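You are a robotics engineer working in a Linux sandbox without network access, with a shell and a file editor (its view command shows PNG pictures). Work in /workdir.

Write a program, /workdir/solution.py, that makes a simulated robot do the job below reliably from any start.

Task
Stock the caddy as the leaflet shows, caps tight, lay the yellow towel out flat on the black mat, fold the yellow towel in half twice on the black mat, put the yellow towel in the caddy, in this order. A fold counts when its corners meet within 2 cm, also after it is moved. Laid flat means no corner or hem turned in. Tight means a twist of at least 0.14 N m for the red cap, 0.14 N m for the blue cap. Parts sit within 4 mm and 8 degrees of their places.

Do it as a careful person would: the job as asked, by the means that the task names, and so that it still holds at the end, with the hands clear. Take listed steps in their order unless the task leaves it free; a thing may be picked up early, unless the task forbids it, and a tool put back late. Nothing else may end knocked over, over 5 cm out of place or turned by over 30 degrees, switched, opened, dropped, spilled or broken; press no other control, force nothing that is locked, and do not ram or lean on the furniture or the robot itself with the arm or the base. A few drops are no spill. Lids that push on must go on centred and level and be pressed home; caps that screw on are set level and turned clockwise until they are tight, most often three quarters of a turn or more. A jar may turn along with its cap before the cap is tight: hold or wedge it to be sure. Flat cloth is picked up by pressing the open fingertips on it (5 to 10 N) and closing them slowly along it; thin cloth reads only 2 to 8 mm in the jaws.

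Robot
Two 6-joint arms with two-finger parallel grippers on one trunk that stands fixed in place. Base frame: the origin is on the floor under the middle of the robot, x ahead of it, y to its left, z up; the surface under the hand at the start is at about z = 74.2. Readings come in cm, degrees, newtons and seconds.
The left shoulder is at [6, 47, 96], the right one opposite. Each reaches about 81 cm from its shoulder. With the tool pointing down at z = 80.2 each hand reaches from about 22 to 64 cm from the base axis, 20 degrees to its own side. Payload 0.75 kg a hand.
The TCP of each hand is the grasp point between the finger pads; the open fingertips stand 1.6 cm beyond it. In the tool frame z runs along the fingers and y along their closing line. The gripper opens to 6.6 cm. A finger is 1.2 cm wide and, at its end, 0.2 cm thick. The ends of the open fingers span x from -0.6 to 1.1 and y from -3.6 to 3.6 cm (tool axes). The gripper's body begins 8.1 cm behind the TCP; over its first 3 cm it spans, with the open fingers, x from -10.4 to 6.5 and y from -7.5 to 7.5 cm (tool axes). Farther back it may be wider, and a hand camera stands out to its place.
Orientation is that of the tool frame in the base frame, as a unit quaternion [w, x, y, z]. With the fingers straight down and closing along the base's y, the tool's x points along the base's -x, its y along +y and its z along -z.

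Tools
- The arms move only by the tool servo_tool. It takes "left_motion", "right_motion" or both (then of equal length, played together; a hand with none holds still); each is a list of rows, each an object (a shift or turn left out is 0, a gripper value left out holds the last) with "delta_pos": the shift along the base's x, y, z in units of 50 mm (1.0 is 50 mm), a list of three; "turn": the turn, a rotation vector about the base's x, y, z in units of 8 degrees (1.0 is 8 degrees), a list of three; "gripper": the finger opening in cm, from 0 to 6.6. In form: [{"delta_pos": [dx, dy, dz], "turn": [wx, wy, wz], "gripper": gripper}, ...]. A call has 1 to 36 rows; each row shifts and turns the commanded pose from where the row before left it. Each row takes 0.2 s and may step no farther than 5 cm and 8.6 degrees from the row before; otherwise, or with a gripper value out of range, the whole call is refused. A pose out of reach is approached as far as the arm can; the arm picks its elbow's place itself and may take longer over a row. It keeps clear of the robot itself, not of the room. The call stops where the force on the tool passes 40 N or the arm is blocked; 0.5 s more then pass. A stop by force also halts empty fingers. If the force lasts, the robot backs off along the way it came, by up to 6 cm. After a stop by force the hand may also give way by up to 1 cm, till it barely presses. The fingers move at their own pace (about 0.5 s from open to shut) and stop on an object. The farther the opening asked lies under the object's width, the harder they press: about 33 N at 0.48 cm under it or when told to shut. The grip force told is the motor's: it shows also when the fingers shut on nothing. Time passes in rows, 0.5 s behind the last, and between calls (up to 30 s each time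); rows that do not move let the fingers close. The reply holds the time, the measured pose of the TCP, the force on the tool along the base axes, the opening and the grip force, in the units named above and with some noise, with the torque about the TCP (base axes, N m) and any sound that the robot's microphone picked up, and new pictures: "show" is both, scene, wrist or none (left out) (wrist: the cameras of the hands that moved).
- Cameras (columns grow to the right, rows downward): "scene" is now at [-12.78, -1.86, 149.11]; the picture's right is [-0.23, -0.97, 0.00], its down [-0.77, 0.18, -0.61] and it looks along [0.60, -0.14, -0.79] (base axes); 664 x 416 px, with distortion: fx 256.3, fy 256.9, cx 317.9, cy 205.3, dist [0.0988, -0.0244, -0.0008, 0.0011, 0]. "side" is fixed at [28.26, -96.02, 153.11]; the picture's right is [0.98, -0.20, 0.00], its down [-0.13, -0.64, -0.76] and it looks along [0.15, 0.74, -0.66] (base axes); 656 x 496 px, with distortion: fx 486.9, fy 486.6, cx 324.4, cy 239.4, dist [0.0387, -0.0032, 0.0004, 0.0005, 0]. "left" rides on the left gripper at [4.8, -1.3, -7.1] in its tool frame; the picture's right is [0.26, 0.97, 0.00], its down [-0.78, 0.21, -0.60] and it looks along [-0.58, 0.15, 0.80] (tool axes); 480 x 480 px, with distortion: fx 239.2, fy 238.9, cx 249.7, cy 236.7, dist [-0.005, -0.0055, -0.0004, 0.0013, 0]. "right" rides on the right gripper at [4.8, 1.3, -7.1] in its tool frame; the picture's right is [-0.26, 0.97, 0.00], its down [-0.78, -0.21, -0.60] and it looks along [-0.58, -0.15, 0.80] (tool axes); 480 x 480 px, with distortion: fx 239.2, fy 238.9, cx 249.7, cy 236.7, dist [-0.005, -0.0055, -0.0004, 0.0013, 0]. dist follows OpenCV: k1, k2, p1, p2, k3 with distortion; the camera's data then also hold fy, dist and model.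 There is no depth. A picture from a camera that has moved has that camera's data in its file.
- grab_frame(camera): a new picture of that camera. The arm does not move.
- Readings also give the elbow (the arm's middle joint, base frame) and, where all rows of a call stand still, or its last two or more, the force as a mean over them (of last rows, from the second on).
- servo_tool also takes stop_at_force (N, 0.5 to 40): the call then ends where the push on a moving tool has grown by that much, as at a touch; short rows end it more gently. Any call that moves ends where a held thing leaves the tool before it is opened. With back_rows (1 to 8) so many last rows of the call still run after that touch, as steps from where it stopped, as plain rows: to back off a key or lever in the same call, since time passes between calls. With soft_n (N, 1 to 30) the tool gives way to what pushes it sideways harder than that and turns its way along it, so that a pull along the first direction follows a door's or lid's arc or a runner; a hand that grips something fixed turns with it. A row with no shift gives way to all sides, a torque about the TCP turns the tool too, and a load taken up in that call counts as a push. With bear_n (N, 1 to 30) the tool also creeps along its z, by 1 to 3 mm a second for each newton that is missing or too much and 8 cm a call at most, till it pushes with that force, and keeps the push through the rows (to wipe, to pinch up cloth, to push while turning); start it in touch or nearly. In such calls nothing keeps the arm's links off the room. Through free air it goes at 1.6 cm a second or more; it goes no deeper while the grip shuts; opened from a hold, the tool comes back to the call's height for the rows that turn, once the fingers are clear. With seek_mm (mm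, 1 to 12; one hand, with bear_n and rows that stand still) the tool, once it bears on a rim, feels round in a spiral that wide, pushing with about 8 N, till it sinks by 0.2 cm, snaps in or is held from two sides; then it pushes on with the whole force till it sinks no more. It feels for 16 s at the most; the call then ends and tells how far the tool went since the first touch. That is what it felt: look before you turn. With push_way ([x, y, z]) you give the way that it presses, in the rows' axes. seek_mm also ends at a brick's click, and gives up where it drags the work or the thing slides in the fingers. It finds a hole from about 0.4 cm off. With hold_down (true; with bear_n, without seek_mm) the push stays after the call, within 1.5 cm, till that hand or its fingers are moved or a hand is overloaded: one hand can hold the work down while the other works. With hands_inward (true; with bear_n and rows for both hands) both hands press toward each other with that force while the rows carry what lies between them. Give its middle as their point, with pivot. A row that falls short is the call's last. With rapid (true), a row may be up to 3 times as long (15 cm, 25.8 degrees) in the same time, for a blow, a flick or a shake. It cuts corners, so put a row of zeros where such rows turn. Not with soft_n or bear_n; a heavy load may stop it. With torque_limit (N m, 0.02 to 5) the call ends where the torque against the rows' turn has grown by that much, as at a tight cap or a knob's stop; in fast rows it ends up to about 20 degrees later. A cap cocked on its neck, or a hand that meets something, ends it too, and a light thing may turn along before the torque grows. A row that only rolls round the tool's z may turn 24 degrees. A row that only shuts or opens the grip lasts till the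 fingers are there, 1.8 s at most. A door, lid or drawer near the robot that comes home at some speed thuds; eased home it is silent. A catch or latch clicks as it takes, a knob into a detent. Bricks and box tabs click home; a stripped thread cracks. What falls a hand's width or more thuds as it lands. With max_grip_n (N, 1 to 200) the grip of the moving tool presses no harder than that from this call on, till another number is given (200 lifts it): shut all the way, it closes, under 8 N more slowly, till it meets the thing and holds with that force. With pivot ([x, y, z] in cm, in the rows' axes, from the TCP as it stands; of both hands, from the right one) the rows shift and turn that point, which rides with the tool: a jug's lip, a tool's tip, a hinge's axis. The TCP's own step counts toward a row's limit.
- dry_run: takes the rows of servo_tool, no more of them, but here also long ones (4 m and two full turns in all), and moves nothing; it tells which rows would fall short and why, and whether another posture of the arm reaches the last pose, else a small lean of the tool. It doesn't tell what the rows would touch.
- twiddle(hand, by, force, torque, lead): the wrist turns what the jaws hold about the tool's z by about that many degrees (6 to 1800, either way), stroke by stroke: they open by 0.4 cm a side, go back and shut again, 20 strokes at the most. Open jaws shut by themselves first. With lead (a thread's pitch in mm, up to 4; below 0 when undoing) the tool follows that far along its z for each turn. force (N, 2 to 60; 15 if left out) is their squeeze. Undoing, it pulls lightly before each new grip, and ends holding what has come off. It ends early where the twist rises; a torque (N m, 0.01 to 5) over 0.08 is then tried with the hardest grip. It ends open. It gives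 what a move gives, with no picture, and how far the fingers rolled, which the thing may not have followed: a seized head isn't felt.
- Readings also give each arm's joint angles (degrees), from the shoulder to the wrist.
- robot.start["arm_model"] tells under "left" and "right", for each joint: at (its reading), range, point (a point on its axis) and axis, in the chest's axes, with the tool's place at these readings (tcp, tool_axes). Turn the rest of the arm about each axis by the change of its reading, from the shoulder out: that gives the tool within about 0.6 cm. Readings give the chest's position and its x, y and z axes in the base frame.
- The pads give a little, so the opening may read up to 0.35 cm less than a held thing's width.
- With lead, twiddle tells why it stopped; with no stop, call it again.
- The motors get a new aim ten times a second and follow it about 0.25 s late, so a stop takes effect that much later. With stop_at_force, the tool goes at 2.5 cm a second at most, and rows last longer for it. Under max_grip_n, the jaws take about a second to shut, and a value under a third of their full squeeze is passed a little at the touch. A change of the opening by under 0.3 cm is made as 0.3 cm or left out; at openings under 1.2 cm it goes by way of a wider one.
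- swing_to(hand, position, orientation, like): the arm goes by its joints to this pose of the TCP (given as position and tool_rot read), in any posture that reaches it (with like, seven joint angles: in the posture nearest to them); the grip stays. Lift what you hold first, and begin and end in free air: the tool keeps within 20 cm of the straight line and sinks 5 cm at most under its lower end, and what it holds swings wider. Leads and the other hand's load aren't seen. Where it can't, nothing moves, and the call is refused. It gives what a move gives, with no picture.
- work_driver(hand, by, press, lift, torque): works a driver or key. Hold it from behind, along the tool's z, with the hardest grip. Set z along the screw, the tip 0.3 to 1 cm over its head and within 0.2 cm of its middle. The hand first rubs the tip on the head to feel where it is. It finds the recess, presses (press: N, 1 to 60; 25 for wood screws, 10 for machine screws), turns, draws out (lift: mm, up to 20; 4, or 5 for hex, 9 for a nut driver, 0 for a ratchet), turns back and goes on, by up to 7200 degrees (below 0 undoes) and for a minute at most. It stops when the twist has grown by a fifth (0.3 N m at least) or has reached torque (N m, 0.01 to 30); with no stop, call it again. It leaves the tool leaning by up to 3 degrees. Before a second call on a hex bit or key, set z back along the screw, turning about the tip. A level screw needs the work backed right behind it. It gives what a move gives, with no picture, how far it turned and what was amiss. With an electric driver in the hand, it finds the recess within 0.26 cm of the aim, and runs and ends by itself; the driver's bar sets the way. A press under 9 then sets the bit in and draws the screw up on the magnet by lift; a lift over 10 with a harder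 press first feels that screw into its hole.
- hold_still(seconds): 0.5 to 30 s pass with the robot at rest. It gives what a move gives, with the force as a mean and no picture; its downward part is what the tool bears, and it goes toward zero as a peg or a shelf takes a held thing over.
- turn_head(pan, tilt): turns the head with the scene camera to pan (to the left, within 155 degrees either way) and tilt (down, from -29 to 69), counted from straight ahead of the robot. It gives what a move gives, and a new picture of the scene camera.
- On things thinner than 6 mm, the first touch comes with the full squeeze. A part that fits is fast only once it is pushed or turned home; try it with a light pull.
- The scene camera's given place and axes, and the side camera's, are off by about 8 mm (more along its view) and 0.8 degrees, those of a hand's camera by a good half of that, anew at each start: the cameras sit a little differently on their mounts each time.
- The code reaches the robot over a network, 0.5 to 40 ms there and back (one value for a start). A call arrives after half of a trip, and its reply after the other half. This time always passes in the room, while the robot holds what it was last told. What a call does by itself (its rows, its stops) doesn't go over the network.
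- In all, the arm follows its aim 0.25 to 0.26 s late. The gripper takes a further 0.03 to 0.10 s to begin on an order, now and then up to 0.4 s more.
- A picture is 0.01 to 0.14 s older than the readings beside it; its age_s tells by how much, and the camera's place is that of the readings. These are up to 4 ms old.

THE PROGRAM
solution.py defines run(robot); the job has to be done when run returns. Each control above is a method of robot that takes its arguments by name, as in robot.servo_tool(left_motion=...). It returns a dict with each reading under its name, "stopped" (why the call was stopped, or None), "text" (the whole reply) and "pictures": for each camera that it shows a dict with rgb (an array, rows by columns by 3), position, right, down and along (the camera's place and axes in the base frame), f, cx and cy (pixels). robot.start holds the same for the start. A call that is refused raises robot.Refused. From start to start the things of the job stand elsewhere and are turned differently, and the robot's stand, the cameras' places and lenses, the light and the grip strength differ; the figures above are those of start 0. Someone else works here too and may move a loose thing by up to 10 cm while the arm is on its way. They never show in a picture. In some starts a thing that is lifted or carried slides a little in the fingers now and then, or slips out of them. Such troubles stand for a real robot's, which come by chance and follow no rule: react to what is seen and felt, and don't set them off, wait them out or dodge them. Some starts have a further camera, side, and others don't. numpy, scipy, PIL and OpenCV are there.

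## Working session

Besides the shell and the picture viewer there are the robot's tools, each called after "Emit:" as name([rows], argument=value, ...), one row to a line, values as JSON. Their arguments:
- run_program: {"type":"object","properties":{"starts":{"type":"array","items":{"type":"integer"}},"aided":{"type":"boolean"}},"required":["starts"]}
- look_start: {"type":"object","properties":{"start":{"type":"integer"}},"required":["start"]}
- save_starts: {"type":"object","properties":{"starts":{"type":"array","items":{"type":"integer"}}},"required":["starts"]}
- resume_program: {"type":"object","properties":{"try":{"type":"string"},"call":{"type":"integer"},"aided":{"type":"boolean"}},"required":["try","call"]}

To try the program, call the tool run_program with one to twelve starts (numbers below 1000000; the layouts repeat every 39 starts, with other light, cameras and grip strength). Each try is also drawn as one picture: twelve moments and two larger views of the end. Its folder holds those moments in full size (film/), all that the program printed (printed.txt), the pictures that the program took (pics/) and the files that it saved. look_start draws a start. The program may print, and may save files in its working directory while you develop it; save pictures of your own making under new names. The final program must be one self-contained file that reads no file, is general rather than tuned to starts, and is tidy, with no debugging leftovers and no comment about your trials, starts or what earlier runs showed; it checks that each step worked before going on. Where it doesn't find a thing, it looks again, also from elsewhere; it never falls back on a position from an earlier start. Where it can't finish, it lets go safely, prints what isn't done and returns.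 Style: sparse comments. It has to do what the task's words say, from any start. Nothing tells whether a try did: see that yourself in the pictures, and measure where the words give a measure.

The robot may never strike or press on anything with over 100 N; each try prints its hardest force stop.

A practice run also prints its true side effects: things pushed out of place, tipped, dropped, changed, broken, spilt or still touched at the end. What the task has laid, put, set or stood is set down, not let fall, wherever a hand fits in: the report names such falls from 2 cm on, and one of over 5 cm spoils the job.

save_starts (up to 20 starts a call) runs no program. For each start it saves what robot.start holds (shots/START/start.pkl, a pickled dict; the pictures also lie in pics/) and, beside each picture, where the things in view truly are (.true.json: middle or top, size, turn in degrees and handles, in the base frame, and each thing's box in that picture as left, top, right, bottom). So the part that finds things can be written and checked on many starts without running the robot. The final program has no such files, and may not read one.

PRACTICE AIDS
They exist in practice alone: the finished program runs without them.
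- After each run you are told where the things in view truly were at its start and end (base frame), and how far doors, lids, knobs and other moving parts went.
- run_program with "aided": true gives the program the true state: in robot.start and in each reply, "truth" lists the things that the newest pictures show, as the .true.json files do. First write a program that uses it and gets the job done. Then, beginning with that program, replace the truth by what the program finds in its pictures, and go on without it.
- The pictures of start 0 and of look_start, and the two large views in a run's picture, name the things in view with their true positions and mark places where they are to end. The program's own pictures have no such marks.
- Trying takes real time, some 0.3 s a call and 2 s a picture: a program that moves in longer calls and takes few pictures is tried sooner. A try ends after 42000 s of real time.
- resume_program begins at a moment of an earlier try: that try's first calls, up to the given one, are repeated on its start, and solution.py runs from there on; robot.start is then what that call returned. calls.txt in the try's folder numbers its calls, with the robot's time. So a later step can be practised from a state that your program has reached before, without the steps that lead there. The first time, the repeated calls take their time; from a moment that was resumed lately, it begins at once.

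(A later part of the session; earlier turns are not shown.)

```bash
cd /workdir && cat src/50_cloth.py
```

```text
# ---------------------------------------------------------------- the towel

TOWEL = 32.0
CLOTH = MAT_TOP + 0.2
NIPPED, CLOSEST = 0.06, 23.0
BAY_SIZE, PINCH_FORCE = 21.6, 7
TABLETOP = Chart((16, -72), (76, 58), 0.25)


class Shape:
    """The towel's outline, seen from above."""

    def __init__(self, chart, contour):
        self.cell = chart.cell
        self.rim = np.column_stack([chart.low + contour[:, 0, ::-1] * chart.cell, np.full(len(contour), CLOTH)])
        self.inside = chart.xy[cv2.drawContours(np.zeros(chart.xy.shape[:2], np.uint8), [contour], 0, 1, -1) > 0]
        self.area, self.middle = len(self.inside) * chart.cell ** 2, at_height(self.inside.mean(0), CLOTH)

    def around(self, point, radius=3.5):
        """The bearing into the cloth from a point of its rim, and the angle that it fills there."""
        near = self.inside[np.linalg.norm(self.inside - point[:2], axis=1) < radius]
        return bearing(near.mean(0) - point[:2]), 360 * len(near) * self.cell ** 2 / (math.pi * radius ** 2)

    def closest(self, point):
        return at_height(self.inside[np.linalg.norm(self.inside - point[:2], axis=1).argmin()], CLOTH)

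    def entry(self, point, way):
        """Where the line through `point` along the bearing `way` enters the cloth."""
        offsets = self.rim - point
        aside = abs(offsets @ heading(way + 90))
        depths = offsets[aside < aside.min() + 0.6] @ heading(way)
        return point + np.median(depths[depths < depths.min() + 1.5]) * heading(way)

    def squared(self, point, way, back=3.0):
        """Where the two edges cross that meet near `point`; a corner itself may be curled."""
        for side in (1, -1, 1):
            along, across = way + 45 * side, way - 45 * side
            point = point + (self.entry(point + back * heading(across), along) - point) @ heading(along) * heading(along)
        return point

    def straddled(self, tip, way, width):
        """The middle of the deepest line across a tip on which the cloth is narrower than `width`."""
        along, across = np.array([heading(way)[:2], heading(way + 90)[:2]]) @ (self.inside - tip[:2]).T
        for depth in np.arange(4.0, 1.6, -0.1):
            band = across[along < depth]
            if np.ptp(band) < width:
                break
        return tip + depth * heading(way) + (band.min() + band.max()) / 2 * heading(way + 90)

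    def tip(self, way, near=None, within=4.0):
        """The point of the rim that lies farthest back against the bearing `way`."""
        depth = self.rim @ heading(way)
        if near is not None:
            depth = depth + 3 * np.maximum(np.linalg.norm(self.rim - near, axis=1) - within, 0)
        return self.rim[depth.argmin()]

    def corners(self):
        """Near right, far right, far left and near left, and the bearing of the sides that run ahead."""
        ahead = wrap(cv2.minAreaRect(self.rim[:, :2].astype(np.float32))[2], 90)
        return [self.tip(ahead + 45 + 90 * k) for k in range(4)], ahead

    def stray(self, corners):
        """How far the rim strays from the quadrilateral."""
        polygon = np.array(corners, np.float32)[:, :2].copy()
        return max(abs(cv2.pointPolygonTest(polygon, (float(x), float(y)), True)) for x, y, _ in self.rim)


def spot_towel(view, chart=TABLETOP, z=CLOTH):
    hue = chart.lay(view, view.share["yellow"], z) > 0.5
    if hue.sum() * chart.cell ** 2 < 3:
        return None
    paint = chart.lay(view, view.field["yellow"], z)
    mask = (hue & (paint > 0.3 * np.median(paint[hue]))).astype(np.uint8)
    return Shape(chart, max(cv2.findContours(mask, cv2.RETR_EXTERNAL, cv2.CHAIN_APPROX_NONE)[0], key=cv2.contourArea))


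class Hold:
    """A pinch at a point of the rim: at a "tip", a "square" corner or an "edge". `way` leads from there into the cloth.

    The inner finger stands `depth` in along the bearing `into`; the outer one pushes the rim up against it."""

    def __init__(self, point, way, kind="tip", into=None, depth=2.8, aside=0.0, yaw=None, lean=6, step=0.125):
        self.point, self.way, self.kind, self.lean = point, way, kind, lean
        self.into = way if into is None else into
        self.yaw = self.into + 90 if yaw is None else yaw
        self.grip, self.opening, self.step = depth * heading(self.into) + aside, depth + 0.9, step

    def deepen(self):
        self.grip, self.opening, self.step = self.grip + 0.6 * heading(self.into), self.opening + 0.8, self.step + 0.12

    def dip(self, opening):
        """The tilt that has the outer finger on the mat while the inner one stands on the layers."""
        return min(math.degrees(self.step / opening), 12)

    def middle(self):
        return self.point + self.grip - self.opening / 2 * heading(self.into)

    def standing(self, arm):
        return arm.standing(self.middle() - 0.2 * UP, self.yaw, self.lean, self.into, self.dip(self.opening))

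    def pose(self, arm):
        pose = self.standing(arm)[0]
        if pose is None:
            raise Failure(f"the {arm.name} hand can't reach the towel")
        return pose

    def find(self, view, within=3.5):
        shape = spot_towel(view, Chart(self.point - within - 6, self.point + within + 6, 0.1))
        if shape is None:
            raise Failure("the towel is not where it was")
        point = shape.entry(self.point, self.way) if self.kind == "edge" else shape.tip(self.way, self.point, within)
        if self.kind == "square":
            point = min(shape.squared(point, self.way), point, key=lambda one: span(one, point) > 2)
        if self.kind == "stack":
            self.grip = shape.straddled(point, self.way, self.opening - 0.2) - 0.6 * heading(self.way) - point
        if span(point, self.point) > within + 2:
            raise Failure("the towel is not where it was")
        note("find", self.kind, point, point - self.point, wrap(shape.around(point)[0] - self.way), shape.around(point)[1], self.grip)  #dbg
        self.point = point


class Tuck(Hold):
    """A pinch that closes across the way into the cloth, and gathers all layers into a ridge.

    At a "stack" of corners both fingers stand on the mat; a "heap" is taken wherever the fingers come down."""

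    def __init__(self, point, way, kind, depth, opening, lean=6):
        super().__init__(point, way, kind, way + 90, yaw=way, lean=lean, step=0.0)
        self.grip, self.opening = depth * heading(way), opening

    def deepen(self):
        self.grip, self.opening = self.grip + 0.5 * heading(self.way), min(self.opening + 0.8, WIDE_OPEN)

    def middle(self):
        return self.point + self.grip

    def find(self, view, within=3.5):
        if self.kind != "heap":
            super().find(view, within)


class Stroke(namedtuple("Stroke", "corner way distance")):
    """One finger holds the cloth `distance` behind a corner; the other wipes the corner out along the bearing `way`."""

    def pose(self, arm):
        point = self.corner - self.distance * heading(self.way) - 0.2 * UP
        pose, cost = arm.standing(point, self.way - 90 * arm.side, into=self.way, dip=1.5)
        return pose if cost < 45 and arm.joints(pose.shifted(4 * heading(self.way)))[2] > 40 else None


def fingertips(arm):
    return arm.pose.at(TIP)


class Folder:
    def __init__(self, rig, mat):
        self.rig, self.mat = rig, mat
        self.near = mat.p[0] - MAT_SIZE[0] / 2
        self.held, self.slants, self.tried = {}, {}, []
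        self.layered, self.bay = False, None

    def holding(self, arm, point, turn):
        return arm.facing(point, 0, turn, TIP, self.slants.get(arm, 0 * UP))

    def survey(self):
        shape = self.rig.search(spot_towel, "towel")
        report("survey", shape)  #dbg
        return shape

    def glance(self):
        shape = spot_towel(self.rig.overview())
        if shape is None:
            raise Failure("the towel is not in sight")
        report("glance", shape)  #dbg
        return shape

    def sweep(self, ways, dips, width, force, steps):
        """Bears down and takes the jaws to `width`, while the finger on the side that `ways` points to stands still."""
        rig, left = self.rig, steps
        while left > 0:
            rows = {}
            for arm, way in ways.items():
                side = arm.pose.R[:, 1] * np.sign(arm.pose.R[:, 1] @ heading(way))
                roll = np.cross(side, UP) * np.clip(dips[arm] - math.degrees(side[2]), -8, 8) / steps
                side = at_height(side, 0)
                widths = np.linspace(arm.width, max(width, 1.3), left + 1).tolist() + [0.0] * (width == 0)
                shift, out = side * (arm.width - width) / 2, heading(arm.outward(arm.read.p))
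                slack = at_height(arm.read.p - arm.aim.p + 0.15 * unit(shift) + 0.4 * out * np.clip(2 * unit(shift) @ out, -1, 1), 0)
                rows[arm] = [{"delta_pos": (slack / 5).tolist()}, {"delta_pos": [0, 0, 0]}] + [
                    {"delta_pos": (side * (before - after) / 10).tolist(), "turn": (roll / 8 * (after > 0)).tolist(), "gripper": after}
                    for before, after in zip(widths, widths[1:])] + [{"gripper": width}]
                arm.aim = arm.aim.nudged(np.r_[slack + shift, left * roll])
            was = {arm: fingertips(arm) + arm.width / 2 * heading(way) for arm, way in ways.items()}  #dbg
            reply = rig.play(rows, bear_n=force, push_way=DOWN, max_grip_n=200)
            note("sweep", *(arm.width for arm in ways), "anchor slid", *(fingertips(arm) + arm.width / 2 * heading(way) - was[arm] for arm, way in ways.items()), (reply["stopped"] or "")[:60])  #dbg
            cut_short = reply["stopped"] and "limit" not in reply["stopped"]
            left = left - 1 if cut_short and any(abs(arm.width - width) > 0.9 for arm in ways) else 0

    def gather(self, arms):
        for _ in range(3):
            if self.rig.jaws(arms, 0, 0, bear_n=PINCH_FORCE, push_way=DOWN, max_grip_n=200)["stopped"] is None:
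                return

    def touch(self, goals, force):
        self.rig.steer({arm: goal.raised(3) for arm, goal in goals.items()}, step=2.0)
        self.rig.descend(goals, 1.4, 0.5)
        self.rig.press(goals, force, 4)
        note("pressed", *(arm.pose.to(goal)[:3] for arm, goal in goals.items()), *(fingertips(arm) for arm in goals))  #dbg

    def pinch(self, holds):
        rig, missing = self.rig, dict(holds)
        self.slants = {arm: slant for arm, slant in self.slants.items() if arm in self.held}
        for _ in range(3):
            rig.travel({arm: hold.pose(arm).raised(7) for arm, hold in missing.items()}, 88, grip=WIDE_OPEN)
            for arm, hold in missing.items():
                hold.find(rig.look(arm))
            rig.play({arm: [{"gripper": hold.opening}] for arm, hold in missing.items()})
            self.touch({arm: hold.pose(arm) for arm, hold in missing.items()}, PINCH_FORCE)
            grips = {arm: hold.grip + at_height(fingertips(arm) - hold.middle(), 0) for arm, hold in missing.items()}
            if any(isinstance(hold, Tuck) for hold in missing.values()):
                self.gather(missing)
            else:
                self.sweep({arm: hold.into for arm, hold in missing.items()}, {arm: hold.dip(2.0) for arm, hold in missing.items()}, 0, PINCH_FORCE - 1, 3)
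            was = [LOG[-1]["reply"][arm.name + "_finger_force"] for arm in missing]  #dbg
            rig.jaws(missing, 0, 0)
            note("squeeze", *was, *(LOG[-1]["reply"][arm.name + "_finger_force"] for arm in missing))  #dbg
            for arm in missing: snap(rig, arm, "shut")  #dbg
            lifted = {arm: [arm.pose.raised(3)] for arm in missing}
            for _ in range(2):
                with suppress(Failure):
                    rig.move(lifted, step=0.8)
                    break
            for arm, hold in list(missing.items()):
                note("grip", grips[arm], arm.width, LOG[-1]["reply"][arm.name + "_finger_force"])  #dbg
                if 2 * NIPPED < arm.width < 1.4:
                    missing.pop(arm).grip = grips[arm]
                    self.held[arm] = fingertips(arm), wrap(bearing(arm.pose.R[:, 1]) - 90 - arm.outward(hold.point))
                else:
                    hold.deepen()
            if not missing:
                return
        raise Failure("the towel doesn't come into the fingers")

    def iron(self, strokes):
        goals = {arm: stroke.pose(arm) for arm, stroke in strokes.items()}
        self.rig.travel({arm: goal.raised(5) for arm, goal in goals.items()}, 82, grip=0)
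        self.touch(goals, 2)
        for arm in goals: snap(self.rig, arm, "anchored")  #dbg
        self.sweep({arm: stroke.way + 180 for arm, stroke in strokes.items()}, dict.fromkeys(goals, -1.5), WIDE_OPEN, 2, 7)
        for arm in goals: snap(self.rig, arm, "swept")  #dbg
        self.rig.move({arm: [arm.pose.raised(7)] for arm in goals}, step=2.0)
        for arm in goals: snap(self.rig, arm, "ironed")  #dbg

    def lead(self, ways, step=3.0):
        """Leads the fingertips that hold the towel along straight legs, given as (point, yaw)."""
        paths = {arm: [] for arm in ways}
        for stops in zip(*ways.values()):
            excess = sum(heading(arm.outward(point)) * max(norm(point - arm.shoulder) - FULL_REACH, 0)
                         for arm, (point, _) in zip(ways, stops))
            stops = [(point - excess, yaw) for point, yaw in stops]
            turns = {arm: self.held[arm][1] if yaw is None else np.clip(wrap(yaw - arm.outward(point)), -150, 150)
                     for arm, (point, yaw) in zip(ways, stops)}
            count = max(1, *(math.ceil(max(norm(point - self.held[arm][0]) / step, abs(turns[arm] - self.held[arm][1]) / 40))
                             for arm, (point, _) in zip(ways, stops)))
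            for arm, (point, _) in zip(ways, stops):
                (start, was), turn = self.held[arm], turns[arm]
                paths[arm] += [self.holding(arm, start + (point - start) * k, was + (turn - was) * k)
                               for k in np.arange(1, count + 1) / count]
                self.held[arm] = point, turn
        self.rig.move(paths, step=4.9)
        note("led", *(fingertips(arm) for arm in ways), *(arm.width for arm in self.held))  #dbg
        if not all(NIPPED < arm.width < 1.4 for arm in self.held):
            raise Failure("the towel is not in the fingers")

    def release(self, *arms, at=None, rise=0.4, lift=7.0, opening=2.2):
        rig = self.rig
        goals = {arm: self.holding(arm, at_height((at or {}).get(arm, self.held[arm][0]), MAT_TOP + rise), self.held[arm][1])
                 for arm in arms}
        rig.descend(goals, 0.8, 0.0)
        if at:
            rig.settle(goals, 0.3, 2)
        for arm in arms: snap(rig, arm, "down")  #dbg
        rig.jaws(arms, *sorted({min(opening, 2.2), opening}))
        note("open", *(fingertips(arm) - goal.at(TIP) for arm, goal in goals.items()))  #dbg
        for arm in arms:
            del self.held[arm]
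        self.guide({arm: goal.at(TIP) + lift * UP for arm, goal in goals.items()})
< truncated lines 288-432 >
...er, *shape.around(corner), norm(corner - fingertips(arm)))  #dbg
        if not CLOSEST < norm(corner - fingertips(arm)) < TOWEL + 5:
            raise Failure("the towel doesn't open")
        way = shape.around(corner)[0]
        self.pinch({other: Hold(corner, way, yaw=way - 90 * other.side)})
        self.lay_away(shape.middle)

    def hems(self, corners, ahead, yaws):
        return {arm: Hold(corner, ahead - 45 * arm.side, "square", ahead, 2.2, 1.2 * heading(ahead - 90 * arm.side), ahead + yaw)
                for arm, corner, yaw in zip(self.rig.arms, (corners[3], corners[0]), yaws)}

    def on_mat(self, corners):
        return all((abs(self.mat.local(corner)[:2]) < vec(*MAT_SIZE) / 2 + 0.4).all() for corner in corners)

    def inspect(self, corners):
        """For each hand's (corner, bearing into the cloth): where the corner belongs, and the cloth's nearest point."""
        self.rig.travel({arm: arm.facing(corner + 3 * heading(way), 0, 30 * arm.side, vec(1, 0, 15))
                         for arm, (corner, way) in corners.items()}, 88, grip=WIDE_OPEN)
        found = {}
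        for arm, (corner, way) in corners.items():
            shape = spot_towel(self.rig.look(arm), Chart(corner - 13, corner + 13, 0.1))
            if shape is None:
                raise Failure("the towel is not where it was")
            ideal = shape.squared(corner, way, 5.5)
            nearest = shape.rim[np.linalg.norm(shape.rim - ideal, axis=1).argmin()]
            found[arm] = ideal, nearest if (nearest - ideal) @ heading(way) > 0 else ideal
            note("inspect", arm.name, ideal, span(*found[arm]), shape.around(shape.tip(way, ideal), 2.5)[1], towel())  #dbg
        return found

    def tidy(self, corners, ahead):
        """Wipes out the corners that are turned in; gives by how much the far ones and the near ones still are."""
        worst = []
        for pair in ((2, 1), (3, 0)):
            ways = {arm: ahead + 45 + 90 * k for arm, k in zip(self.rig.arms, pair)}
            found, strokes = self.inspect({arm: (corners[k], ways[arm]) for arm, k in zip(ways, pair)}), {}
            for arm, (ideal, nearest) in found.items():
                gap, way = span(ideal, nearest), ways[arm] + 180
                stroke = Stroke(ideal, way + np.clip(wrap(bearing(ideal - nearest) - way), -20, 20), max(2 * gap + 1.2, 3.5))
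                if 0.8 < gap < 4 and stroke.pose(arm):
                    strokes[arm] = stroke
            if strokes:
                self.iron(strokes)
                found.update(self.inspect({arm: (stroke.corner, ways[arm]) for arm, stroke in strokes.items()}))
            worst.append(max(span(*points) for points in found.values()))
        return worst

    def unhem(self, corners, ahead, sides):
        """Wipes outward at both ends of the side hems, of which one lies turned in."""
        for corner, length, inward, outward in zip(corners, sides[[0, 2, 2, 0]], (0, 180, 180, 0), (-90, -90, 90, 90)):
            stroke = Stroke(corner + 2.2 * heading(ahead + inward), ahead + outward, min(TOWEL + 1.5 - length, 6.5))
            able = [arm for arm in self.rig.arms if stroke.pose(arm)]
            if able and length < TOWEL - 2:
                arm = min(able, key=lambda one: span(corner, one.shoulder))
                self.iron({arm: stroke})
                self.rig.park(arm)

    def state(self):
        shape = self.survey()
        corners, ahead = shape.corners()
        sides = vec(*(span(corners[k - 1], corners[k]) for k in range(4)))
        note("state", shape.area, ahead, sides, shape.stray(corners), self.on_mat(corners), clock(), *(corner[:2] for corner in corners))  #dbg
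        return shape, corners, ahead, sides

    def flatten(self):
        """Gives the corners and the bearing of the towel, once it lies flat on the mat."""
        lays, y = 0, np.clip(-8, self.mat.p[1] - 3, self.mat.p[1] + 3)
        for rounds_left in range(OPT["rounds"], -1, -1):
            try:
                shape, corners, ahead, sides = self.state()
                if CLOSEST + 2 < max(sides[::2]) < TOWEL - 2 < min(sides[1::2]) and shape.stray(corners) < 2.5:
                    self.unhem(corners, ahead, sides)
                    shape, corners, ahead, sides = self.state()
                far = near = 0
                opened = min(sides) > TOWEL - 6 and shape.area > 0.92 * TOWEL ** 2 and shape.stray(corners) < 3
                if opened:
                    far, near = self.tidy(corners, ahead)
                    shape, corners, ahead, sides = self.state()
                smooth = min(sides) > TOWEL - 2 and shape.stray(corners) < 1.6 and shape.area > 1.03 * TOWEL ** 2
                note("judged", opened, smooth, far, near)  #dbg
                if opened and clock() > OPT["late"]: smooth, far, near = True, 0, 0; note("LATE")  #dbg
                if opened and smooth and max(far, near) < 1 and self.on_mat(corners) and abs(ahead) < 12:
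                    return corners, ahead
                if not rounds_left:
                    break
                if clock() > OPT["late"] + 150: break  #dbg
                holds = self.hems(corners, ahead, (-90, 90))
                reached = all(hold.standing(arm)[1] < 60 for arm, hold in holds.items())
                lays += 1
                if sides[0] < CLOSEST + 1 or shape.area < 0.7 * TOWEL ** 2 or not reached or lays > (7 if opened else 3):
                    lays = 0
                    self.spread(shape)
                elif near > 1.2 or (max(far, near) > 1 and self.on_mat(corners)) or sides[0] < TOWEL - 3:
                    self.pinch({arm: Hold(hold.point, hold.way, yaw=hold.way - 90 * arm.side, depth=2.4) for arm, hold in holds.items()})
                    self.lay_away(shape.middle)
                else:
                    self.pinch(holds)
                    self.lay_out(shape.middle, y)
            except Failure as failure:
                note("FAIL", failure)  #dbg
                self.drop()
        raise Failure("the towel doesn't come to lie flat")

    def folded(self, sizes):
        """Gives the corners and the bearing of the towel, if it lies on the mat as a rectangle of these sides."""
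        shape, corners, ahead, sides = self.state()
        if abs(sides - np.tile(sizes, 2)).max() > 4.5 or shape.stray(corners) > 3.2 or not self.on_mat(corners):
            raise Failure("the fold is not even")
        return corners, ahead

    def drape(self, holds, angle, line):
        """Hangs the towel and turns it by `angle`, draws its lower half onto the mat with the hem at `line`,
        and brings the held edge back onto that hem. So the held corners need not turn over."""
        middle, turn, ways, marks = sum(hold.point for hold in holds.values()) / 2, rot(0, 0, angle), {}, {}
        for arm, hold in holds.items():
            was, ahead = heading(hold.into), heading(hold.into + angle)
            depth = hold.grip @ was
            length, offset = TOWEL + 1.4 - depth, hold.point + hold.grip - depth * was - middle
            start, end = middle + 14 * was, line - 7 * ahead
            legs = [(-7, length + 3)] * 3 + [(-6, length - 0.5), (3, length - 3), (11, length - 6.5), (22, 16.5),
                                             (20, 12), (15, 12), (7.5, 6)]
            ways[arm] = [(middle + offset + 6 * was + 14 * UP, hold.yaw)]
            ways[arm] += [(start + (end - start) * k + rot(0, 0, k * angle) @ offset + (length + 3) * UP, hold.yaw + k * angle)
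                          for k in (0, 0.25, 0.5, 0.75)]
            ways[arm] += [(line + turn @ offset + by * ahead + height * UP, hold.yaw + angle) for by, height in legs]
            marks[arm] = Hold(line + vec(0.8, -2.6, 0) + turn @ (hold.point - middle), hold.way + angle, "square")
        self.lead({arm: stops[:8] for arm, stops in ways.items()}, 3.0)
        snap(self.rig, None, "hang")  #dbg
        self.lead({arm: stops[8:13] for arm, stops in ways.items()}, 2.0)
        snap(self.rig, None, "drawn")  #dbg
        self.lead({arm: stops[13:] for arm, stops in ways.items()}, 2.0)
        snap(self.rig, None, "over")  #dbg
        for arm, mark in marks.items():
            mark.find(self.rig.look(arm), 4.5)
        one, other = (mark.point for mark in marks.values())
        first, second = (hold.point for hold in holds.values())
        turn = rot(0, 0, bearing(one - other) - bearing(first - second))
        ends = {arm: (one + other) / 2 + turn @ (hold.point + hold.grip - 0.3 * heading(hold.into) - middle) for arm, hold in holds.items()}
        note("ends", *ends.values())  #dbg
        self.lead({arm: [(at_height(end, CLOTH + 2.2), ways[arm][-1][1])] for arm, end in ends.items()}, 1.5)
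        self.release(*holds, at=ends, rise=0.9, lift=5.0)
        return marks.values()

    def fold_once(self, corners, ahead):
        """Leaves a strip that runs ahead, with the corners on its right."""
        holds = self.hems(corners, ahead, (-90, -90))
        self.pinch(holds)
        self.layered = True
        line = vec(max(self.near + 20, 46.5), min(self.mat.p[1] + 4.3, -17), CLOTH)
        near, far = self.drape(holds, 90 - ahead, line)
        self.rig.park(self.rig.left)
        self.iron({self.rig.right: Stroke(far.point - vec(0.8, 0, 0), -75, 4.2)})
        self.iron({self.rig.right: Stroke(near.point + vec(0.8, 0, 0), -105, 4.2)})

    def left_behind(self, arm):
        """How much cloth lies on the mat on the outer side of a lifted tuck."""
        view, tip = self.rig.look(arm), fingertips(arm)
        view.hide(arm.pose.at(list(product((-1, 4.5), (-0.9, 0.9), (-1, 2)))), 0)
        chart = Chart(tip - 9, tip + 9, 0.1)
        out, aside = np.moveaxis((chart.xy - tip[:2]) @ arm.pose.R[:2, :2], 2, 0)
        return chart.lay(view, view.share["yellow"], CLOTH)[(out > 0) & (abs(aside) < 2.5)].sum() * chart.cell ** 2

    def take_corners(self, arm, hold):
        """Lifts the corners that lie on each other in one pinch, and gives the place where they lay."""
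        for _ in range(3):
            self.pinch({arm: hold})
            start = at_height(self.held[arm][0], CLOTH)
            self.lead({arm: [(start + 3 * heading(hold.way) + 7 * UP, None)]}, 2.0)
            left = self.left_behind(arm)
            note("@peeled", left, towel())  #dbg
            if left < 1.2:
                return start
            self.lead({arm: [(start + 2 * UP, None)]}, 2.0)
            self.release(arm, at={arm: start}, rise=0.6, opening=4.5)
            self.pat(arm, hold.point, hold.way)
        raise Failure("the lowest corner doesn't come into the fingers")

    def pat(self, arm, corner, way):
        """Presses the crease of a pinch out of the corners near `corner`, and gives their tip."""
        tip = Hold(corner, way, yaw=way, depth=2.0)
        self.rig.travel({arm: tip.pose(arm).raised(7)}, 82, grip=WIDE_OPEN)
        tip.find(self.rig.look(arm))
        goal = arm.standing(tip.point + 2.2 * heading(way) + 0.4 * UP, way - 90, 0)[0]
        self.rig.travel({arm: goal.raised(5)}, 80, grip=0)
        self.touch({arm: goal}, 8)
        self.rig.press([arm], 8, 10)
        self.rig.move({arm: [arm.pose.raised(7)]}, step=2.0)
        snap(self.rig, arm, "patted")  #dbg
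        return tip.point

    def fold_again(self, corners, ahead):
        """Takes the near end of the strip over onto the far one. The hands work close together, so they lean apart."""
        rig, (left, right) = self.rig, self.rig.arms
        along, across, inward = heading(ahead), heading(ahead + 90), heading(ahead + 135)
        pair = Tuck(corners[0], ahead + 45, "stack", 2.4, WIDE_OPEN)
        spine = Hold(corners[3], ahead - 45, "tip", ahead, 2.4, -1.0 * across, ahead - 90, 33, 0.3)
        start = self.take_corners(right, pair)
        self.slants[right] = 34 * across
        self.lead({right: [(start + 3 * UP, ahead + 45)]})
        snap(self.rig, right, "leant")  #dbg
        self.pinch({left: spine})
        self.slants[left] = -self.slants[right]
        apart, middle = max((spine.point + spine.grip - start) @ across - 1, 10.0), np.mean(corners, 0)
        draw = (max(self.near + 5, 33) - middle[0]) * along
        mark, start = Hold(corners[1] + draw, ahead + 135, "square"), start + ((middle + draw - start) @ along) * along

        def over(by, height, yaw):
            point = start + by * along + height * UP
            self.lead({left: [(point + apart * across, ahead - 90)], right: [(point, ahead + yaw)]}, 2.0)

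        for leg in ((-10.5, 10.5, 45), (-5, 12, 45), (1, 12, 55), (5.5, 9.5, 55)):
            over(*leg)
        mark.find(rig.look(right))
        corner = mark.point - 0.7 * along + 0.2 * across
        end = corner + (pair.grip @ heading(pair.way) + 5.3) * inward
        note("@end", mark.point, pair.grip, end, apart, towel())  #dbg
        over(7.5, 8, -45)
        self.lead({left: [(end + 10.2 * across + 1.5 * along + 3.5 * UP, ahead - 90)], right: [(end + 3.5 * UP, ahead - 45)]}, 1.5)
        self.release(left, rise=1.6, lift=5.0)
        self.guide({left: fingertips(left) + vec(-4, 8, 5)})
        rig.park(left)
        self.slants = {right: 30 * inward}
        self.lead({right: [(end + 3.3 * UP, ahead - 45)]}, 1.5)
        self.release(right, at={right: end}, rise=2.0, opening=5.0)
        self.slants = {}
        tip = self.pat(right, corner, ahead + 135)
        note("protrusion", tip - corner, span(tip, corner))  #dbg

    def stow(self, corners, ahead, bay):
        """Carries the towel by all four corners at once, and lays it down along a diagonal of the bay."""
        arm, way, length, slope = self.rig.right, ahead + 135, 19.5, bay.R @ heading(-45)
        start, self.bay = self.take_corners(arm, Tuck(corners[1], way, "stack", 2.4, WIDE_OPEN, -3)), bay
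        yaw = arm.outward(start) + self.held[arm][1] + wrap(bearing(-slope) - way)
        self.lead({arm: [(start + 7 * heading(way) + (length + 7) * UP, None)]}, 2.0)
        self.lead({arm: [(bay.p - 11 * slope + (length + 7) * UP, yaw)] + [(bay.p - 11 * slope + (length + 2) * UP, yaw)] * 2}, 2.0)
        snap(self.rig, None, "hang")  #dbg
        self.lead({arm: [(bay.p + by * slope + height * UP, yaw)
                         for by, height in ((-10, length), (-3.5, length - 2.5), (2.5, length - 7), (7, 7), (9, 2.5))]}, 1.5)
        self.release(arm, rise=0.7, opening=5.0)
        self.pat(arm, bay.p + 11 * slope, bearing(-slope))
        self.rig.travel({arm: arm.facing(bay.p + 2 * slope, 0, 30 * arm.side, vec(2, 0, 20))}, 88, grip=WIDE_OPEN); snap(self.rig, arm, "bay")  #dbg
        shape = self.rig.search(lambda view: spot_towel(view, z=CADDY_TOP), "towel")
        reach = abs(bay.local(shape.rim)[:, :2]).max()
        note("@stowed", shape.area, bay.local(shape.middle), reach, towel())  #dbg
        if reach > BAY_SIZE / 2 + 1.5 or not 0.12 < shape.area / TOWEL ** 2 < 0.31:
            raise Failure("the towel doesn't lie folded in the caddy")
```

```bash
cd /workdir && sed -n 286,434p src/50_cloth.py; cat src/90_main.py
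```

```text
            del self.held[arm]
        self.guide({arm: goal.at(TIP) + lift * UP for arm, goal in goals.items()})
        for arm in arms: snap(rig, arm, "freed")  #dbg

    def guide(self, points):
        """Takes empty fingertips to these points and keeps the way that they face."""
        self.rig.steer({arm: self.holding(arm, point, wrap(bearing(arm.pose.R[:, 1]) - 90 - arm.outward(point)))
                        for arm, point in points.items()}, step=2.0)

    def drop(self):
        """After a failure: whatever is still held is lowered onto the table and let go."""
        self.held = {arm: (fingertips(arm), turn) for arm, (_, turn) in self.held.items() if arm.width > NIPPED}
        with suppress(Failure):
            if any(point[2] > CLOTH + 9 for point, _ in self.held.values()):
                middle = np.mean([point for point, _ in self.held.values()], 0)
                spot = vec(np.clip(middle[0], self.near + 16, self.near + 24), np.clip(middle[1], self.mat.p[1] - 6, 20), 0)
                self.lead({arm: [(at_height(point, CLOTH + 46), None), (at_height(point + spot - middle, CLOTH + 46), None),
                                 (at_height(point + spot - middle, CLOTH + 3), None)] for arm, (point, _) in self.held.items()}, 4.0)
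        with suppress(Failure):
            if self.held:
                self.release(*self.held, rise=1.5)
        self.held = {}
        self.rig.jaws(self.rig.arms, 3.0)

    def trail(self, arm, hold):
        """Hangs the towel from one hand and draws it out across the table, so that a corner trails."""
        (point, turn), x = self.held[arm], self.near + 14
        start, yaw = vec(x, -14 * arm.side, CLOTH + 47), arm.outward(point) + turn - hold.way - 90 * arm.side
        self.lead({arm: [(0.75 * at_height(point, CLOTH + 26) + 0.25 * at_height(start, CLOTH + 26), None),
                         (start, yaw), (start, None)]}, 4.5)
        snap(self.rig, None, "hang")  #dbg
        self.lead({arm: [(vec(x, 8 * arm.side, CLOTH + 32), yaw), (vec(x, 31 * arm.side, CLOTH + 11), yaw)]})
        shape = self.glance()
        tail = shape.tip(90 * arm.side)
        note("kite", norm(fingertips(arm) - tail), tail, *shape.around(tail))  #dbg
        if norm(fingertips(arm) - tail) > 1.5 * TOWEL:
            raise Failure("the towel is not in the fingers")
        return shape, tail

    def beside(self, arm, shape, tail):
        """A hold on one of the edges that meet at the tail."""
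        count, options = len(shape.rim), []
        for step in (1, -1):
            rim = shape.rim[(np.linalg.norm(shape.rim - tail, axis=1).argmin() + step * np.arange(count)) % count]
            rim = rim[:(np.linalg.norm(rim - tail, axis=1) > 9.5).argmax() + 1]
            bend = abs(np.cross(unit(rim[-1] - rim[0]), rim - rim[0])[:, 2]).max()
            hold = Tuck(rim[-1], shape.around(rim[-1])[0], "edge", 1.3, 4.4)
            options.append((hold.standing(arm)[1] + 25 * bend - 2 * rim[-1][0], step, hold))
            note("beside", rim[-1], bend, options[-1][0])  #dbg
        return min(options)[2]

    def hang(self, start, way, length, body, square=True):
        """Lifts the towel by both hands and hangs it taut over `start`, across `way`; `square` turns the pads along it."""
        left, right = (self.held[arm][0] for arm in self.rig.arms)
        line, across, apart = bearing(left - right), wrap(way, 180) + 90, np.clip(span(left, right) - 1, CLOSEST, 27.5)
        swing, rise, ways = wrap(across - line), 0.375 * (left + right) + 0.25 * body, {}
        for arm, (point, turn) in self.held.items():
            yaw, outward = arm.outward(point) + turn, arm.outward(start + heading(across) * arm.side * apart / 2)
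            change = swing + square * wrap(line - yaw, 180)
            change -= 180 * np.sign(yaw + change - outward) * (abs(yaw + change - outward) > 175)
            note("hang", arm.name, turn, change - swing, swing, yaw + change - outward)  #dbg
            self.slants[arm] = 3 * (apart - 27.5) * arm.side * heading(across)
            ways[arm] = [(at_height(rise + (start - rise) * k, CLOTH + height) + heading(line + swing * k) * arm.side * apart / 2,
                          yaw + (0.2 + 0.8 * k) * change) for k, height in ((0, 15), (0.3, length), (0.65, length + 4), (1, length + 4))]
        self.lead(ways, 4.0)
        self.stretch(heading(across), TOWEL - 2.5 if square else TOWEL + 6)

    def stretch(self, across, limit):
        """Parts the hands till the towel holds them back, then eases off."""
        (left, right), lags = self.rig.arms, []
        for _ in range(14):
            self.rig.command({arm: [arm.aim.shifted(0.6 * arm.side * across)] for arm in self.held})
            lags.append((left.aim.p - left.read.p - right.aim.p + right.read.p) @ across)
            pull, apart = lags[-1] - min(lags), span(fingertips(left), fingertips(right))
            note("stretch", apart, lags[-1])  #dbg
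            if pull > 0.45 or apart > limit:
                break
        middle, apart = (self.held[left][0] + self.held[right][0]) / 2, max(apart - pull - 0.2, CLOSEST)
        self.lead({arm: [(middle + across * arm.side * apart / 2, None)] for arm in self.held})
        snap(self.rig, None, "hang")  #dbg

    def lay(self, start, way, length, drag):
        """Lays the hanging towel down from `start` along the bearing `way`, and draws it that way all the while."""
        middle = sum(point for point, _ in self.held.values()) / 2
        legs = [(length * k * (2 - k) + drag * k, max(length * (1 - k), 2)) for k in (0.02, 0.15, 0.3, 0.5, 0.7, 0.85, 1)]
        ways = {arm: [(at_height(point - middle + start + by * heading(way), CLOTH + height), arm.outward(point) + turn) for by, height in legs]
                for arm, (point, turn) in self.held.items()}
        self.lead(ways, 2.5)
        return {arm: stops[-1][0] for arm, stops in ways.items()}

    def lay_away(self, body):
        """Lays the towel away from the robot, which turns it over."""
        start = vec(self.near + 3, 0, CLOTH)
        self.hang(start, 0, TOWEL - 1, body)
        self.lay(start, 0, TOWEL - 1, min(6, 35 - start[0]))
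        self.release(*self.rig.arms, rise=0.9, lift=5)

    def lay_out(self, body, y):
        """Lays the towel toward the robot."""
        start = vec(min(self.near + TOWEL + 10.5, 69.5), y, CLOTH)
        self.hang(start, 180, TOWEL - 1, body)
        self.release(*self.rig.arms, at=self.lay(start, 180, TOWEL - 1, 6), rise=0.8, lift=5)

    def nearest(self, point):
        return min(self.rig.arms, key=lambda arm: span(point, arm.shoulder))

    def first_hold(self, shape):
        """A tip of the heap; or the middle of a folded towel, where only the top layer comes up."""
        stowed, options = self.bay and span(shape.closest(self.bay.p), self.bay.p) < 5, []
        if stowed or self.layered:
            point, self.layered = shape.closest(self.bay.p if stowed else shape.middle), False
            return self.nearest(point), Tuck(point + 0.7 * UP, self.nearest(point).outward(point), "heap", 0, 5.0)
        for point in shape.rim[::4]:
            arm, (way, angle) = self.nearest(point), shape.around(point)
            cost = angle + 6 * max(span(point, arm.shoulder) - 58, 0) + 60 * sum(span(point, other) < 3 for other in self.tried)
            options.append((cost - 4 * span(point, shape.middle), len(options), arm, point, way))
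        arm, point, way = min(options)[2:]
        self.tried.append(point)
        return arm, Tuck(point, way, "tip", 2.2, 4.4)

    def spread(self, shape):
        """Gets two neighbouring corners into the hands, and lays the towel open by them."""
        rig = self.rig
        arm, hold = self.first_hold(shape)
        for swaps in range(4):
            other = rig.arms[arm is rig.left]
            self.pinch({arm: hold})
            shape, tail = self.trail(arm, hold)
            if swaps and norm(fingertips(arm) - tail) > 42 - 3 * swaps:
                break
            self.lead({arm: [(vec(self.near + 14, 26 * arm.side, CLOTH + 2), None)]})
            self.release(arm)
            rig.park(arm)
            way = shape.around(tail)[0]
            hold = Hold(tail, way, yaw=way + 90 * other.side)
            arm = other if hold.standing(other)[1] < 70 else arm
        else:
            raise Failure("no corner of the towel is found")
        self.pinch({other: self.beside(other, shape, tail)})
        start, way = vec(self.near + 5, 7 * other.side, CLOTH), -12 * other.side
        self.hang(start, way, 0.8 * TOWEL, shape.middle, square=False)
        self.lay(start, way, 0.8 * TOWEL, 4)
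        self.release(other)
        rig.park(other)
        shape = self.glance()
        corner = shape.tip(way)
        note("second", corner, *shape.around(corner), norm(corner - fingertips(arm)))  #dbg
        if not CLOSEST < norm(corner - fingertips(arm)) < TOWEL + 5:
            raise Failure("the towel doesn't open")
# ---------------------------------------------------------------- the job

def fold_and_stow(folder, stocker):
    for tries_left in range(OPT["tries"])[::-1]:
        try:
            folder.fold_once(*folder.flatten())
            folder.fold_again(*folder.folded((TOWEL / 2, TOWEL)))
            folder.stow(*folder.folded((TOWEL / 2, TOWEL / 2)), stocker.bay())
            return
        except Failure as failure:
            note("FAIL", failure)  #dbg
            folder.drop()
            if not tries_left:
                raise


def run(robot):
    rig, undone = Rig(robot), ["stocking the caddy", "laying out, folding and stowing the towel"]
    try:
        mat = rig.calibrate()
        stocker = Stocker(rig, mat)
        stocker.stock()
        undone.pop(0)
        fold_and_stow(Folder(rig, mat), stocker)
        print("Done.")
    except (Failure, robot.Refused) as failure:
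        print(f"Not done: {', '.join(undone)} ({failure}).")
    with suppress(Failure, robot.Refused):
        rig.park(*rig.arms)
```

```bash
cd /workdir && cat src/30_rig.py; cat src/10_base.py
```

```text
# ---------------------------------------------------------------- the robot

def camera_pose(picture):
    axes = np.column_stack([picture["right"], picture["down"], picture["along"]])
    return Pose(vec(*picture["position"]), Rotation.from_matrix(axes).as_matrix())


class Arm:
    """`read` and `aim` are poses as the motors count them; all others are true poses."""

    def __init__(self, name, side):
        self.name, self.side, self.shoulder = name, side, vec(6, 47 * side, 96)
        self.offsets, self.drift = np.zeros(6), np.zeros(6)
        self.mount = self.cast = self.read = self.aim = self.width = None
        self.parked = Pose(vec(22, 54 * side, 106), tool(15 * side))

    def joints(self, pose):
        wrist = pose.p - HAND * pose.R[:, 2] - self.shoulder
        d = min(norm(wrist), UPPER_ARM + FOREARM - 1e-6)
        inner = math.degrees(math.acos((UPPER_ARM ** 2 + d * d - FOREARM ** 2) / (2 * UPPER_ARM * d)))
        bend = math.degrees(math.acos((d * d - UPPER_ARM ** 2 - FOREARM ** 2) / (2 * UPPER_ARM * FOREARM)))
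        upper = math.degrees(math.atan2(math.hypot(*wrist[:2]), wrist[2])) - inner
        hand = (rot(0, 0, bearing(wrist)) @ rot(0, upper + bend, 0)).T @ pose.R
        roll, pitch = bearing(hand[:, 2]), math.degrees(math.acos(np.clip(hand[2, 2], -1, 1)))
        if abs(roll) > 90:
            roll, pitch = wrap(roll + 180), -pitch
        twist = bearing(((rot(0, 0, roll) @ rot(0, pitch, 0)).T @ hand)[:, 0])
        return vec(bearing(wrist), upper - UPPER_ARM_BEND, bend + UPPER_ARM_BEND, roll, pitch, twist)

    def forward(self, q):
        upper, fore = (rot(0, 0, q[0]) @ rot(0, angle, 0) for angle in (q[1] + UPPER_ARM_BEND, q[1] + q[2]))
        R = fore @ rot(0, 0, q[3]) @ rot(0, q[4], 0) @ rot(0, 0, q[5])
        return Pose(self.shoulder + UPPER_ARM * upper[:, 2] + FOREARM * fore[:, 2] + HAND * R[:, 2], R)

    @property
    def pose(self):
        return self.forward(self.joints(self.read) + self.offsets)

    def reaches(self, pose):
        q, clear = self.joints(pose), not (pose.at(BODY)[:, [0, 2]] < PLATFORM).all(1).any()
        return clear and -95 < q[1] < 66 and 32 < q[2] < 165 and 12 < q[4] < 120 and abs(q[5]) < 165

    def outward(self, point):
        return bearing(point - self.shoulder)

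    def facing(self, point, lean=0.0, turn=0.0, local=0 * TIP, slant=0 * UP):
        """The pose with `local` at `point` and the lean nearest to `lean` that is in reach."""
        way = self.outward(point)
        for angle in lean + np.array(sorted(range(-16, 96, 2), key=abs)):
            tilt = slant + angle * heading(way)
            pose = placing(local, point, rot(*np.cross(tilt, UP)) @ tool(way + turn))
            if self.reaches(pose):
                return pose
        raise Failure(f"the {self.name} hand can't reach that far")

    def standing(self, point, yaw, best=6, into=0.0, dip=0.0):
        """The pose with both fingertips at `point` that faces as nearly `yaw` as the reach allows, and its cost.

        It is tilted by `dip`, so that the finger toward the bearing `into` stands higher than the other."""
        options = [(abs(wrap(turn, 180)) + 0.8 * abs(lean - best) + 20 * (abs(turn) > 90), turn, lean)
                   for turn in range(-180, 180, 10) for lean in range(-30, 37, 3)
                   if abs(wrap(yaw + turn - self.outward(point))) < 150]
        for cost, turn, lean in sorted(options):
            pose = placing(TIP, point, rot(*dip * heading(into - 90)) @ tool(yaw + turn, lean))
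            if self.reaches(pose) and self.reaches(pose.raised(7)):
                return pose, cost
        return None, math.inf


class Rig:
    def __init__(self, robot):
        self.robot = robot
        self.arms = self.left, self.right = Arm("left", 1), Arm("right", -1)
        self.scene_error, self.scene_cast = np.zeros(6), None
        self.note(robot.start)
        for arm in self.arms:
            arm.aim = arm.read

    def note(self, reply):
        for arm in self.arms:
            w, x, y, z = reply[arm.name + "_tool_rot"]
            arm.read = Pose(vec(*reply[arm.name + "_position"]), Rotation.from_quat([x, y, z, w]).as_matrix())
            arm.width = reply[arm.name + "_grip_width"]
        return reply

    def play(self, rows, **options):
        count = len(next(iter(rows.values())))
        for first in range(0, count, 36):
            motions = {arm.name + "_motion": rows[arm][first:first + 36] for arm in rows}
            reply = self.note(self.robot.servo_tool(**motions, **options))
            LOG[-1]["aim"] = {arm.name: tuple(arm.aim) for arm in self.arms}  #dbg
            if reply["stopped"]:
                break
        for arm in rows:
            if reply["stopped"] or f"{arm.name} hand out of reach" in reply["text"]:
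                note("RESYNC", arm.name, reply["stopped"] or [s for s in reply["text"].split("\n") if "out of reach" in s])  #dbg
                arm.aim = arm.read
            elif "bear_n" in options:
                arm.aim = Pose(at_height(arm.aim.p, arm.read.p[2]), arm.aim.R)
        return reply

    def command(self, paths, step=4.5, grip=None, **options):
        """Takes the arms, in step with each other, through poses as the motors count them."""
        rows = {arm: [] for arm in paths}
        for goals in zip(*paths.values()):
            legs = [(goal.p - arm.aim.p, rotvec(goal.R @ arm.aim.R.T)) for arm, goal in zip(paths, goals)]
            sweep = 24.0 if options.get("rapid") else 8.4
            count = max(max(1, math.ceil(norm(shift) / step), math.ceil(norm(turn) / sweep)) for shift, turn in legs)
            for arm, goal, (shift, turn) in zip(paths, goals, legs):
                row = {"delta_pos": (shift / count / 5).tolist(), "turn": (turn / count / 8).tolist()}
                if grip is not None:
                    row["gripper"] = grip
                rows[arm] += [row] * count
                way = arm.joints(goal) - arm.joints(arm.aim)
                arm.aim, arm.drift = goal, np.clip(arm.drift + way / (JOINT_SLACK + 0.01), -1, 1)
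        reply = self.play(rows, **options)
        if reply["stopped"] and not {"bear_n", "torque_limit", "stop_at_force"} & set(options):
            raise Failure(reply["stopped"])
        return reply

    def move(self, paths, **options):
        return self.command({arm: [arm.forward(arm.joints(pose) - arm.offsets) for pose in path]
                             for arm, path in paths.items()}, **options)

    def steer(self, goals, **options):
        """Moves each joint by what is left of its way, and by its slack where it turns round."""
        aims = {}
        for arm, goal in goals.items():
            way = arm.joints(goal) - arm.offsets - arm.joints(arm.read)
            slack = JOINT_SLACK * (np.sign(way) - arm.drift) * 0.6 * (abs(way) > 0.15)
            aims[arm] = [arm.forward(arm.joints(arm.aim) + way + slack)]
        return self.command(aims, **options)

    def descend(self, goals, *rises):
        for rise in rises:
            if rise == rises[-1] or any(arm.pose.p[2] > goal.p[2] + rise + 0.2 for arm, goal in goals.items()):
                self.steer({arm: goal.raised(rise) for arm, goal in goals.items()}, step=2.0)

    def settle(self, goals, tolerance, tries=3):
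        for _ in range(tries):
            if max(norm(goal.p - arm.pose.p) for arm, goal in goals.items()) > tolerance:
                self.steer(goals)

    def travel(self, goals, height, **options):
        """Up, across at no less than `height`, and down."""
        paths = {}
        for arm, goal in goals.items():
            start, end = (pose.raised(max(height - pose.p[2], 0)) for pose in (arm.pose, goal))
            start, end = (pose if arm.reaches(pose) else arm.facing(pose.p) for pose in (start, end))
            middle = Pose((start.p + end.p) / 2, arm.forward((arm.joints(start) + arm.joints(end)) / 2).R)
            paths[arm] = [start, middle, end, goal, goal]
        self.move(paths, **options)
        for arm in goals:
            arm.aim = arm.aim.nudged(0.5 * arm.aim.to(arm.read))

    def jaws(self, arms, *widths, **options):
        return self.play({arm: [{"gripper": float(width)} for width in widths] for arm in arms}, **options)

    def press(self, arms, force, rows, **options):
        return self.play({arm: [{"delta_pos": [0, 0, 0]}] * rows for arm in arms}, bear_n=force, push_way=DOWN, **options)

    def park(self, *arms, **options):
        goals = {arm: arm.parked for arm in arms if norm(arm.pose.p - arm.parked.p) > 4}
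        if goals:
            self.travel(goals, 96, **options)

    def picture(self, camera):
        return self.robot.grab_frame(camera=camera)["pictures"][camera]

    def look(self, arm, hide_fingers=True):
        view = View(self.picture(arm.name), arm.pose.carry(arm.mount), arm.cast)
        if hide_fingers:
            view.hide_fingers(arm.pose, arm.width)
        return view

    def overview(self):
        picture = self.picture("scene")
        return View(picture, camera_pose(picture).nudged(self.scene_error), self.scene_cast)

    def search(self, find, name):
        """Looks over the worktop from the head, then from the hands, till find(view) gives something."""
        self.park(*self.arms)
        found = find(self.overview())
        for arm, y in ((self.left, 30), (self.left, 8), (self.right, -18), (self.right, -48)):
            if found is None:
                self.travel({arm: arm.facing(vec(40, y, 106))}, 96)
                found = find(self.look(arm))
                self.park(arm)
        if found is None:
            raise Failure(f"the {name} is not in sight")
        return found

    def calibrate(self):
        """Finds the mat, and from its edges how far the joints and the cameras are off."""
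        self.move({arm: [arm.pose.raised(8), arm.parked] for arm in self.arms}, grip=WIDE_OPEN)
        for pan, tilt in ((-25, 40), (15, 40), (-6, 48))[::-1]:
            picture = self.note(self.robot.turn_head(pan=pan, tilt=tilt))["pictures"]["scene"]
            self.scene_cast = colour_cast(picture["rgb"])
            scene = View(picture, camera_pose(picture), self.scene_cast)
            mat = spot_mat(scene)
            if mat:
                break
        else:
            raise Failure("the black mat is not in sight")
        shots = [shot for arm in self.arms for shot in self.shots_of_mat(arm, mat)]

        def model(x):
            placed = upright(mat.p + vec(x[0], x[1], 0), x[2])
            edges = mat_edges(scene, placed, scene.pose.nudged(x[3:9]))
            for arm, q, view in shots:
                offsets = x[9:15] if arm is self.left else x[15:21]
                edges += mat_edges(view, placed, arm.forward(q + offsets).carry(arm.mount))
            return edges

        spread = [2, 2, 1.5] + [0.9] * 6 + [0.7, 1, 1, 1.5, 1.5, 4] * 2
        x, quality = fit_edges(model, spread, (40, 30, 20, 12, 7, 4, 3))
        note("cal", x, quality, mat.p + vec(x[0], x[1], 0) - truth("black mat", "top"))  #dbg
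        self.scene_error, self.left.offsets, self.right.offsets = x[3:9], x[9:15], x[15:21]
        return upright(mat.p + vec(x[0], x[1], 0), x[2])

    def shots_of_mat(self, arm, mat):
        taken = []
        for swing, turn, z in ((-8, 20, 101), (10, -20, 95), (0, 0, 90)):
            way = heading(arm.outward(mat.p) + swing * arm.side)
            point = at_height(arm.shoulder + way * min(span(mat.p, arm.shoulder) - 8, 50), z)
            self.travel({arm: arm.facing(point, -8, turn * arm.side)}, 96)
            taken.append((arm.read, self.picture(arm.name)))
        self.park(arm)
        read, picture = taken[0]
        rgb = np.mean([shot["rgb"] for _, shot in taken], 0).astype(np.uint8)
        arm.cast = colour_cast(np.vstack([shot["rgb"] for _, shot in taken]))
        arm.mount = fit_mount(View({**picture, "rgb": rgb}, read.relative(camera_pose(picture)), arm.cast), arm.width)
        note("mount", arm.name, arm.mount.p)  #dbg
        shots = []
        for read, picture in taken:
            view = View(picture, read.carry(arm.mount), arm.cast)
            view.hide_fingers(read, arm.width)
            shots.append((arm, arm.joints(read), view))
        return shots


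"""Stocks the caddy, then lays out, folds and stows the towel. Centimetres, degrees, newtons."""
import math
from collections import namedtuple
from contextlib import suppress
from itertools import product

import cv2
import numpy as np
from scipy.ndimage import map_coordinates
from scipy.optimize import least_squares
from scipy.spatial.transform import Rotation

TABLE, MAT_TOP, CADDY_TOP, CADDY_FLOOR = 74.0, 74.2, 77.65, 74.4
MAT_SIZE = (42.0, 44.0)
RING_INNER, RING_OUTER, RING_SPACING, RINGS_TO_BAY = 2.514, 3.175, 11.58, 14.47
BOTTLE_RADIUS, NECK_RADIUS, MOUTH_RADIUS = 2.4, 1.7, 1.45
BOTTLE_HEIGHT, SHOULDER_HEIGHT, LABEL_HEIGHT = 8.6, 6.3, 5.85
CAP_RADIUS, CAP_HEIGHT = 2.1, 1.6
COLOURS = ("red", "blue")

UPPER_ARM, FOREARM, HAND, UPPER_ARM_BEND = 30.58, 30.0, 19.97, 11.25
FULL_REACH, WIDE_OPEN = 79.0, 6.6
JOINT_SLACK = np.array([0.15, 0.9, 0.6, 0.0, 0.3, 0.1])
UP = np.array([0.0, 0.0, 1.0])
DOWN = [0, 0, -1]
TIP = np.array([0.3, 0.0, 1.6])
# One finger's outline as its camera sees it: tool frame, y counted from the pad.
FINGER = np.array([[1.264, 1.41, -1.0], [0.827, 0.016, 1.6], [-0.211, 0.0, 1.6], [-1.109, 0.24, -1.0]])
# The gripper's body and rail (tool frame), and the edge (x, z) of the robot's platform that they must stay clear of.
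BODY = np.array([[x, y, z] for x, z in ((-10.4, -8.1), (6.5, -8.1), (0, -5.1)) for y in (-7.5, 7.5)])
PLATFORM = (19.0, 82.0)


class Failure(Exception):
    """A step did not work."""


# ---------------------------------------------------------------- geometry

def vec(*values):
    return np.array(values, float)


def norm(v):
    return float(np.linalg.norm(v))


def unit(v):
    return np.asarray(v, float) / max(norm(v), 1e-9)


def at_height(point, z):
    return vec(point[0], point[1], z)


def span(a, b):
    return math.hypot(a[0] - b[0], a[1] - b[1])


def heading(angle):
    return vec(math.cos(math.radians(angle)), math.sin(math.radians(angle)), 0)


def bearing(v):
    return math.degrees(math.atan2(v[1], v[0]))


def wrap(angle, period=360.0):
    return (angle + period / 2) % period - period / 2


def rot(x, y, z):
    return Rotation.from_rotvec([x, y, z], degrees=True).as_matrix()


def rotvec(matrix):
    return Rotation.from_matrix(matrix).as_rotvec(degrees=True)


def ramp(value, low, high):
    return np.clip((value - low) / (high - low), 0, 1)


def tool(yaw, lean=0.0):
    """Fingers down, their tips swung out by `lean` toward `yaw`; they close across that way."""
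    return rot(0, 0, yaw) @ rot(0, -lean, 0) @ np.diag([-1.0, 1.0, -1.0])


def circle(radius, z=0.0, count=48):
    a = np.linspace(0, 2 * np.pi, count, endpoint=False)
    return np.column_stack([radius * np.cos(a), radius * np.sin(a), np.full(count, z)])


def line(a, b, count, margin=0.04):
    return np.asarray(a, float) + np.subtract(b, a) * np.linspace(margin, 1 - margin, count)[:, None]


class Pose(namedtuple("Pose", "p R")):
    def at(self, local):
        return self.p + np.asarray(local) @ self.R.T

    def local(self, point):
        return (np.asarray(point) - self.p) @ self.R

    def carry(self, other):
        return Pose(self.at(other.p), self.R @ other.R)

    def relative(self, other):
        return Pose(self.local(other.p), self.R.T @ other.R)

    def shifted(self, shift):
        return Pose(self.p + shift, self.R)

    def raised(self, rise):
        return self.shifted(rise * UP)

    def nudged(self, change):
        return Pose(self.p + change[:3], rot(*change[3:]) @ self.R)

    def to(self, other):
        return np.r_[other.p - self.p, rotvec(other.R @ self.R.T)]


def placing(local, point, R):
    """The pose with axes R that brings its own point `local` to `point`."""
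    return Pose(point - R @ local, R)


def upright(point, yaw=0.0):
    return Pose(np.asarray(point, float), rot(0, 0, yaw))
```

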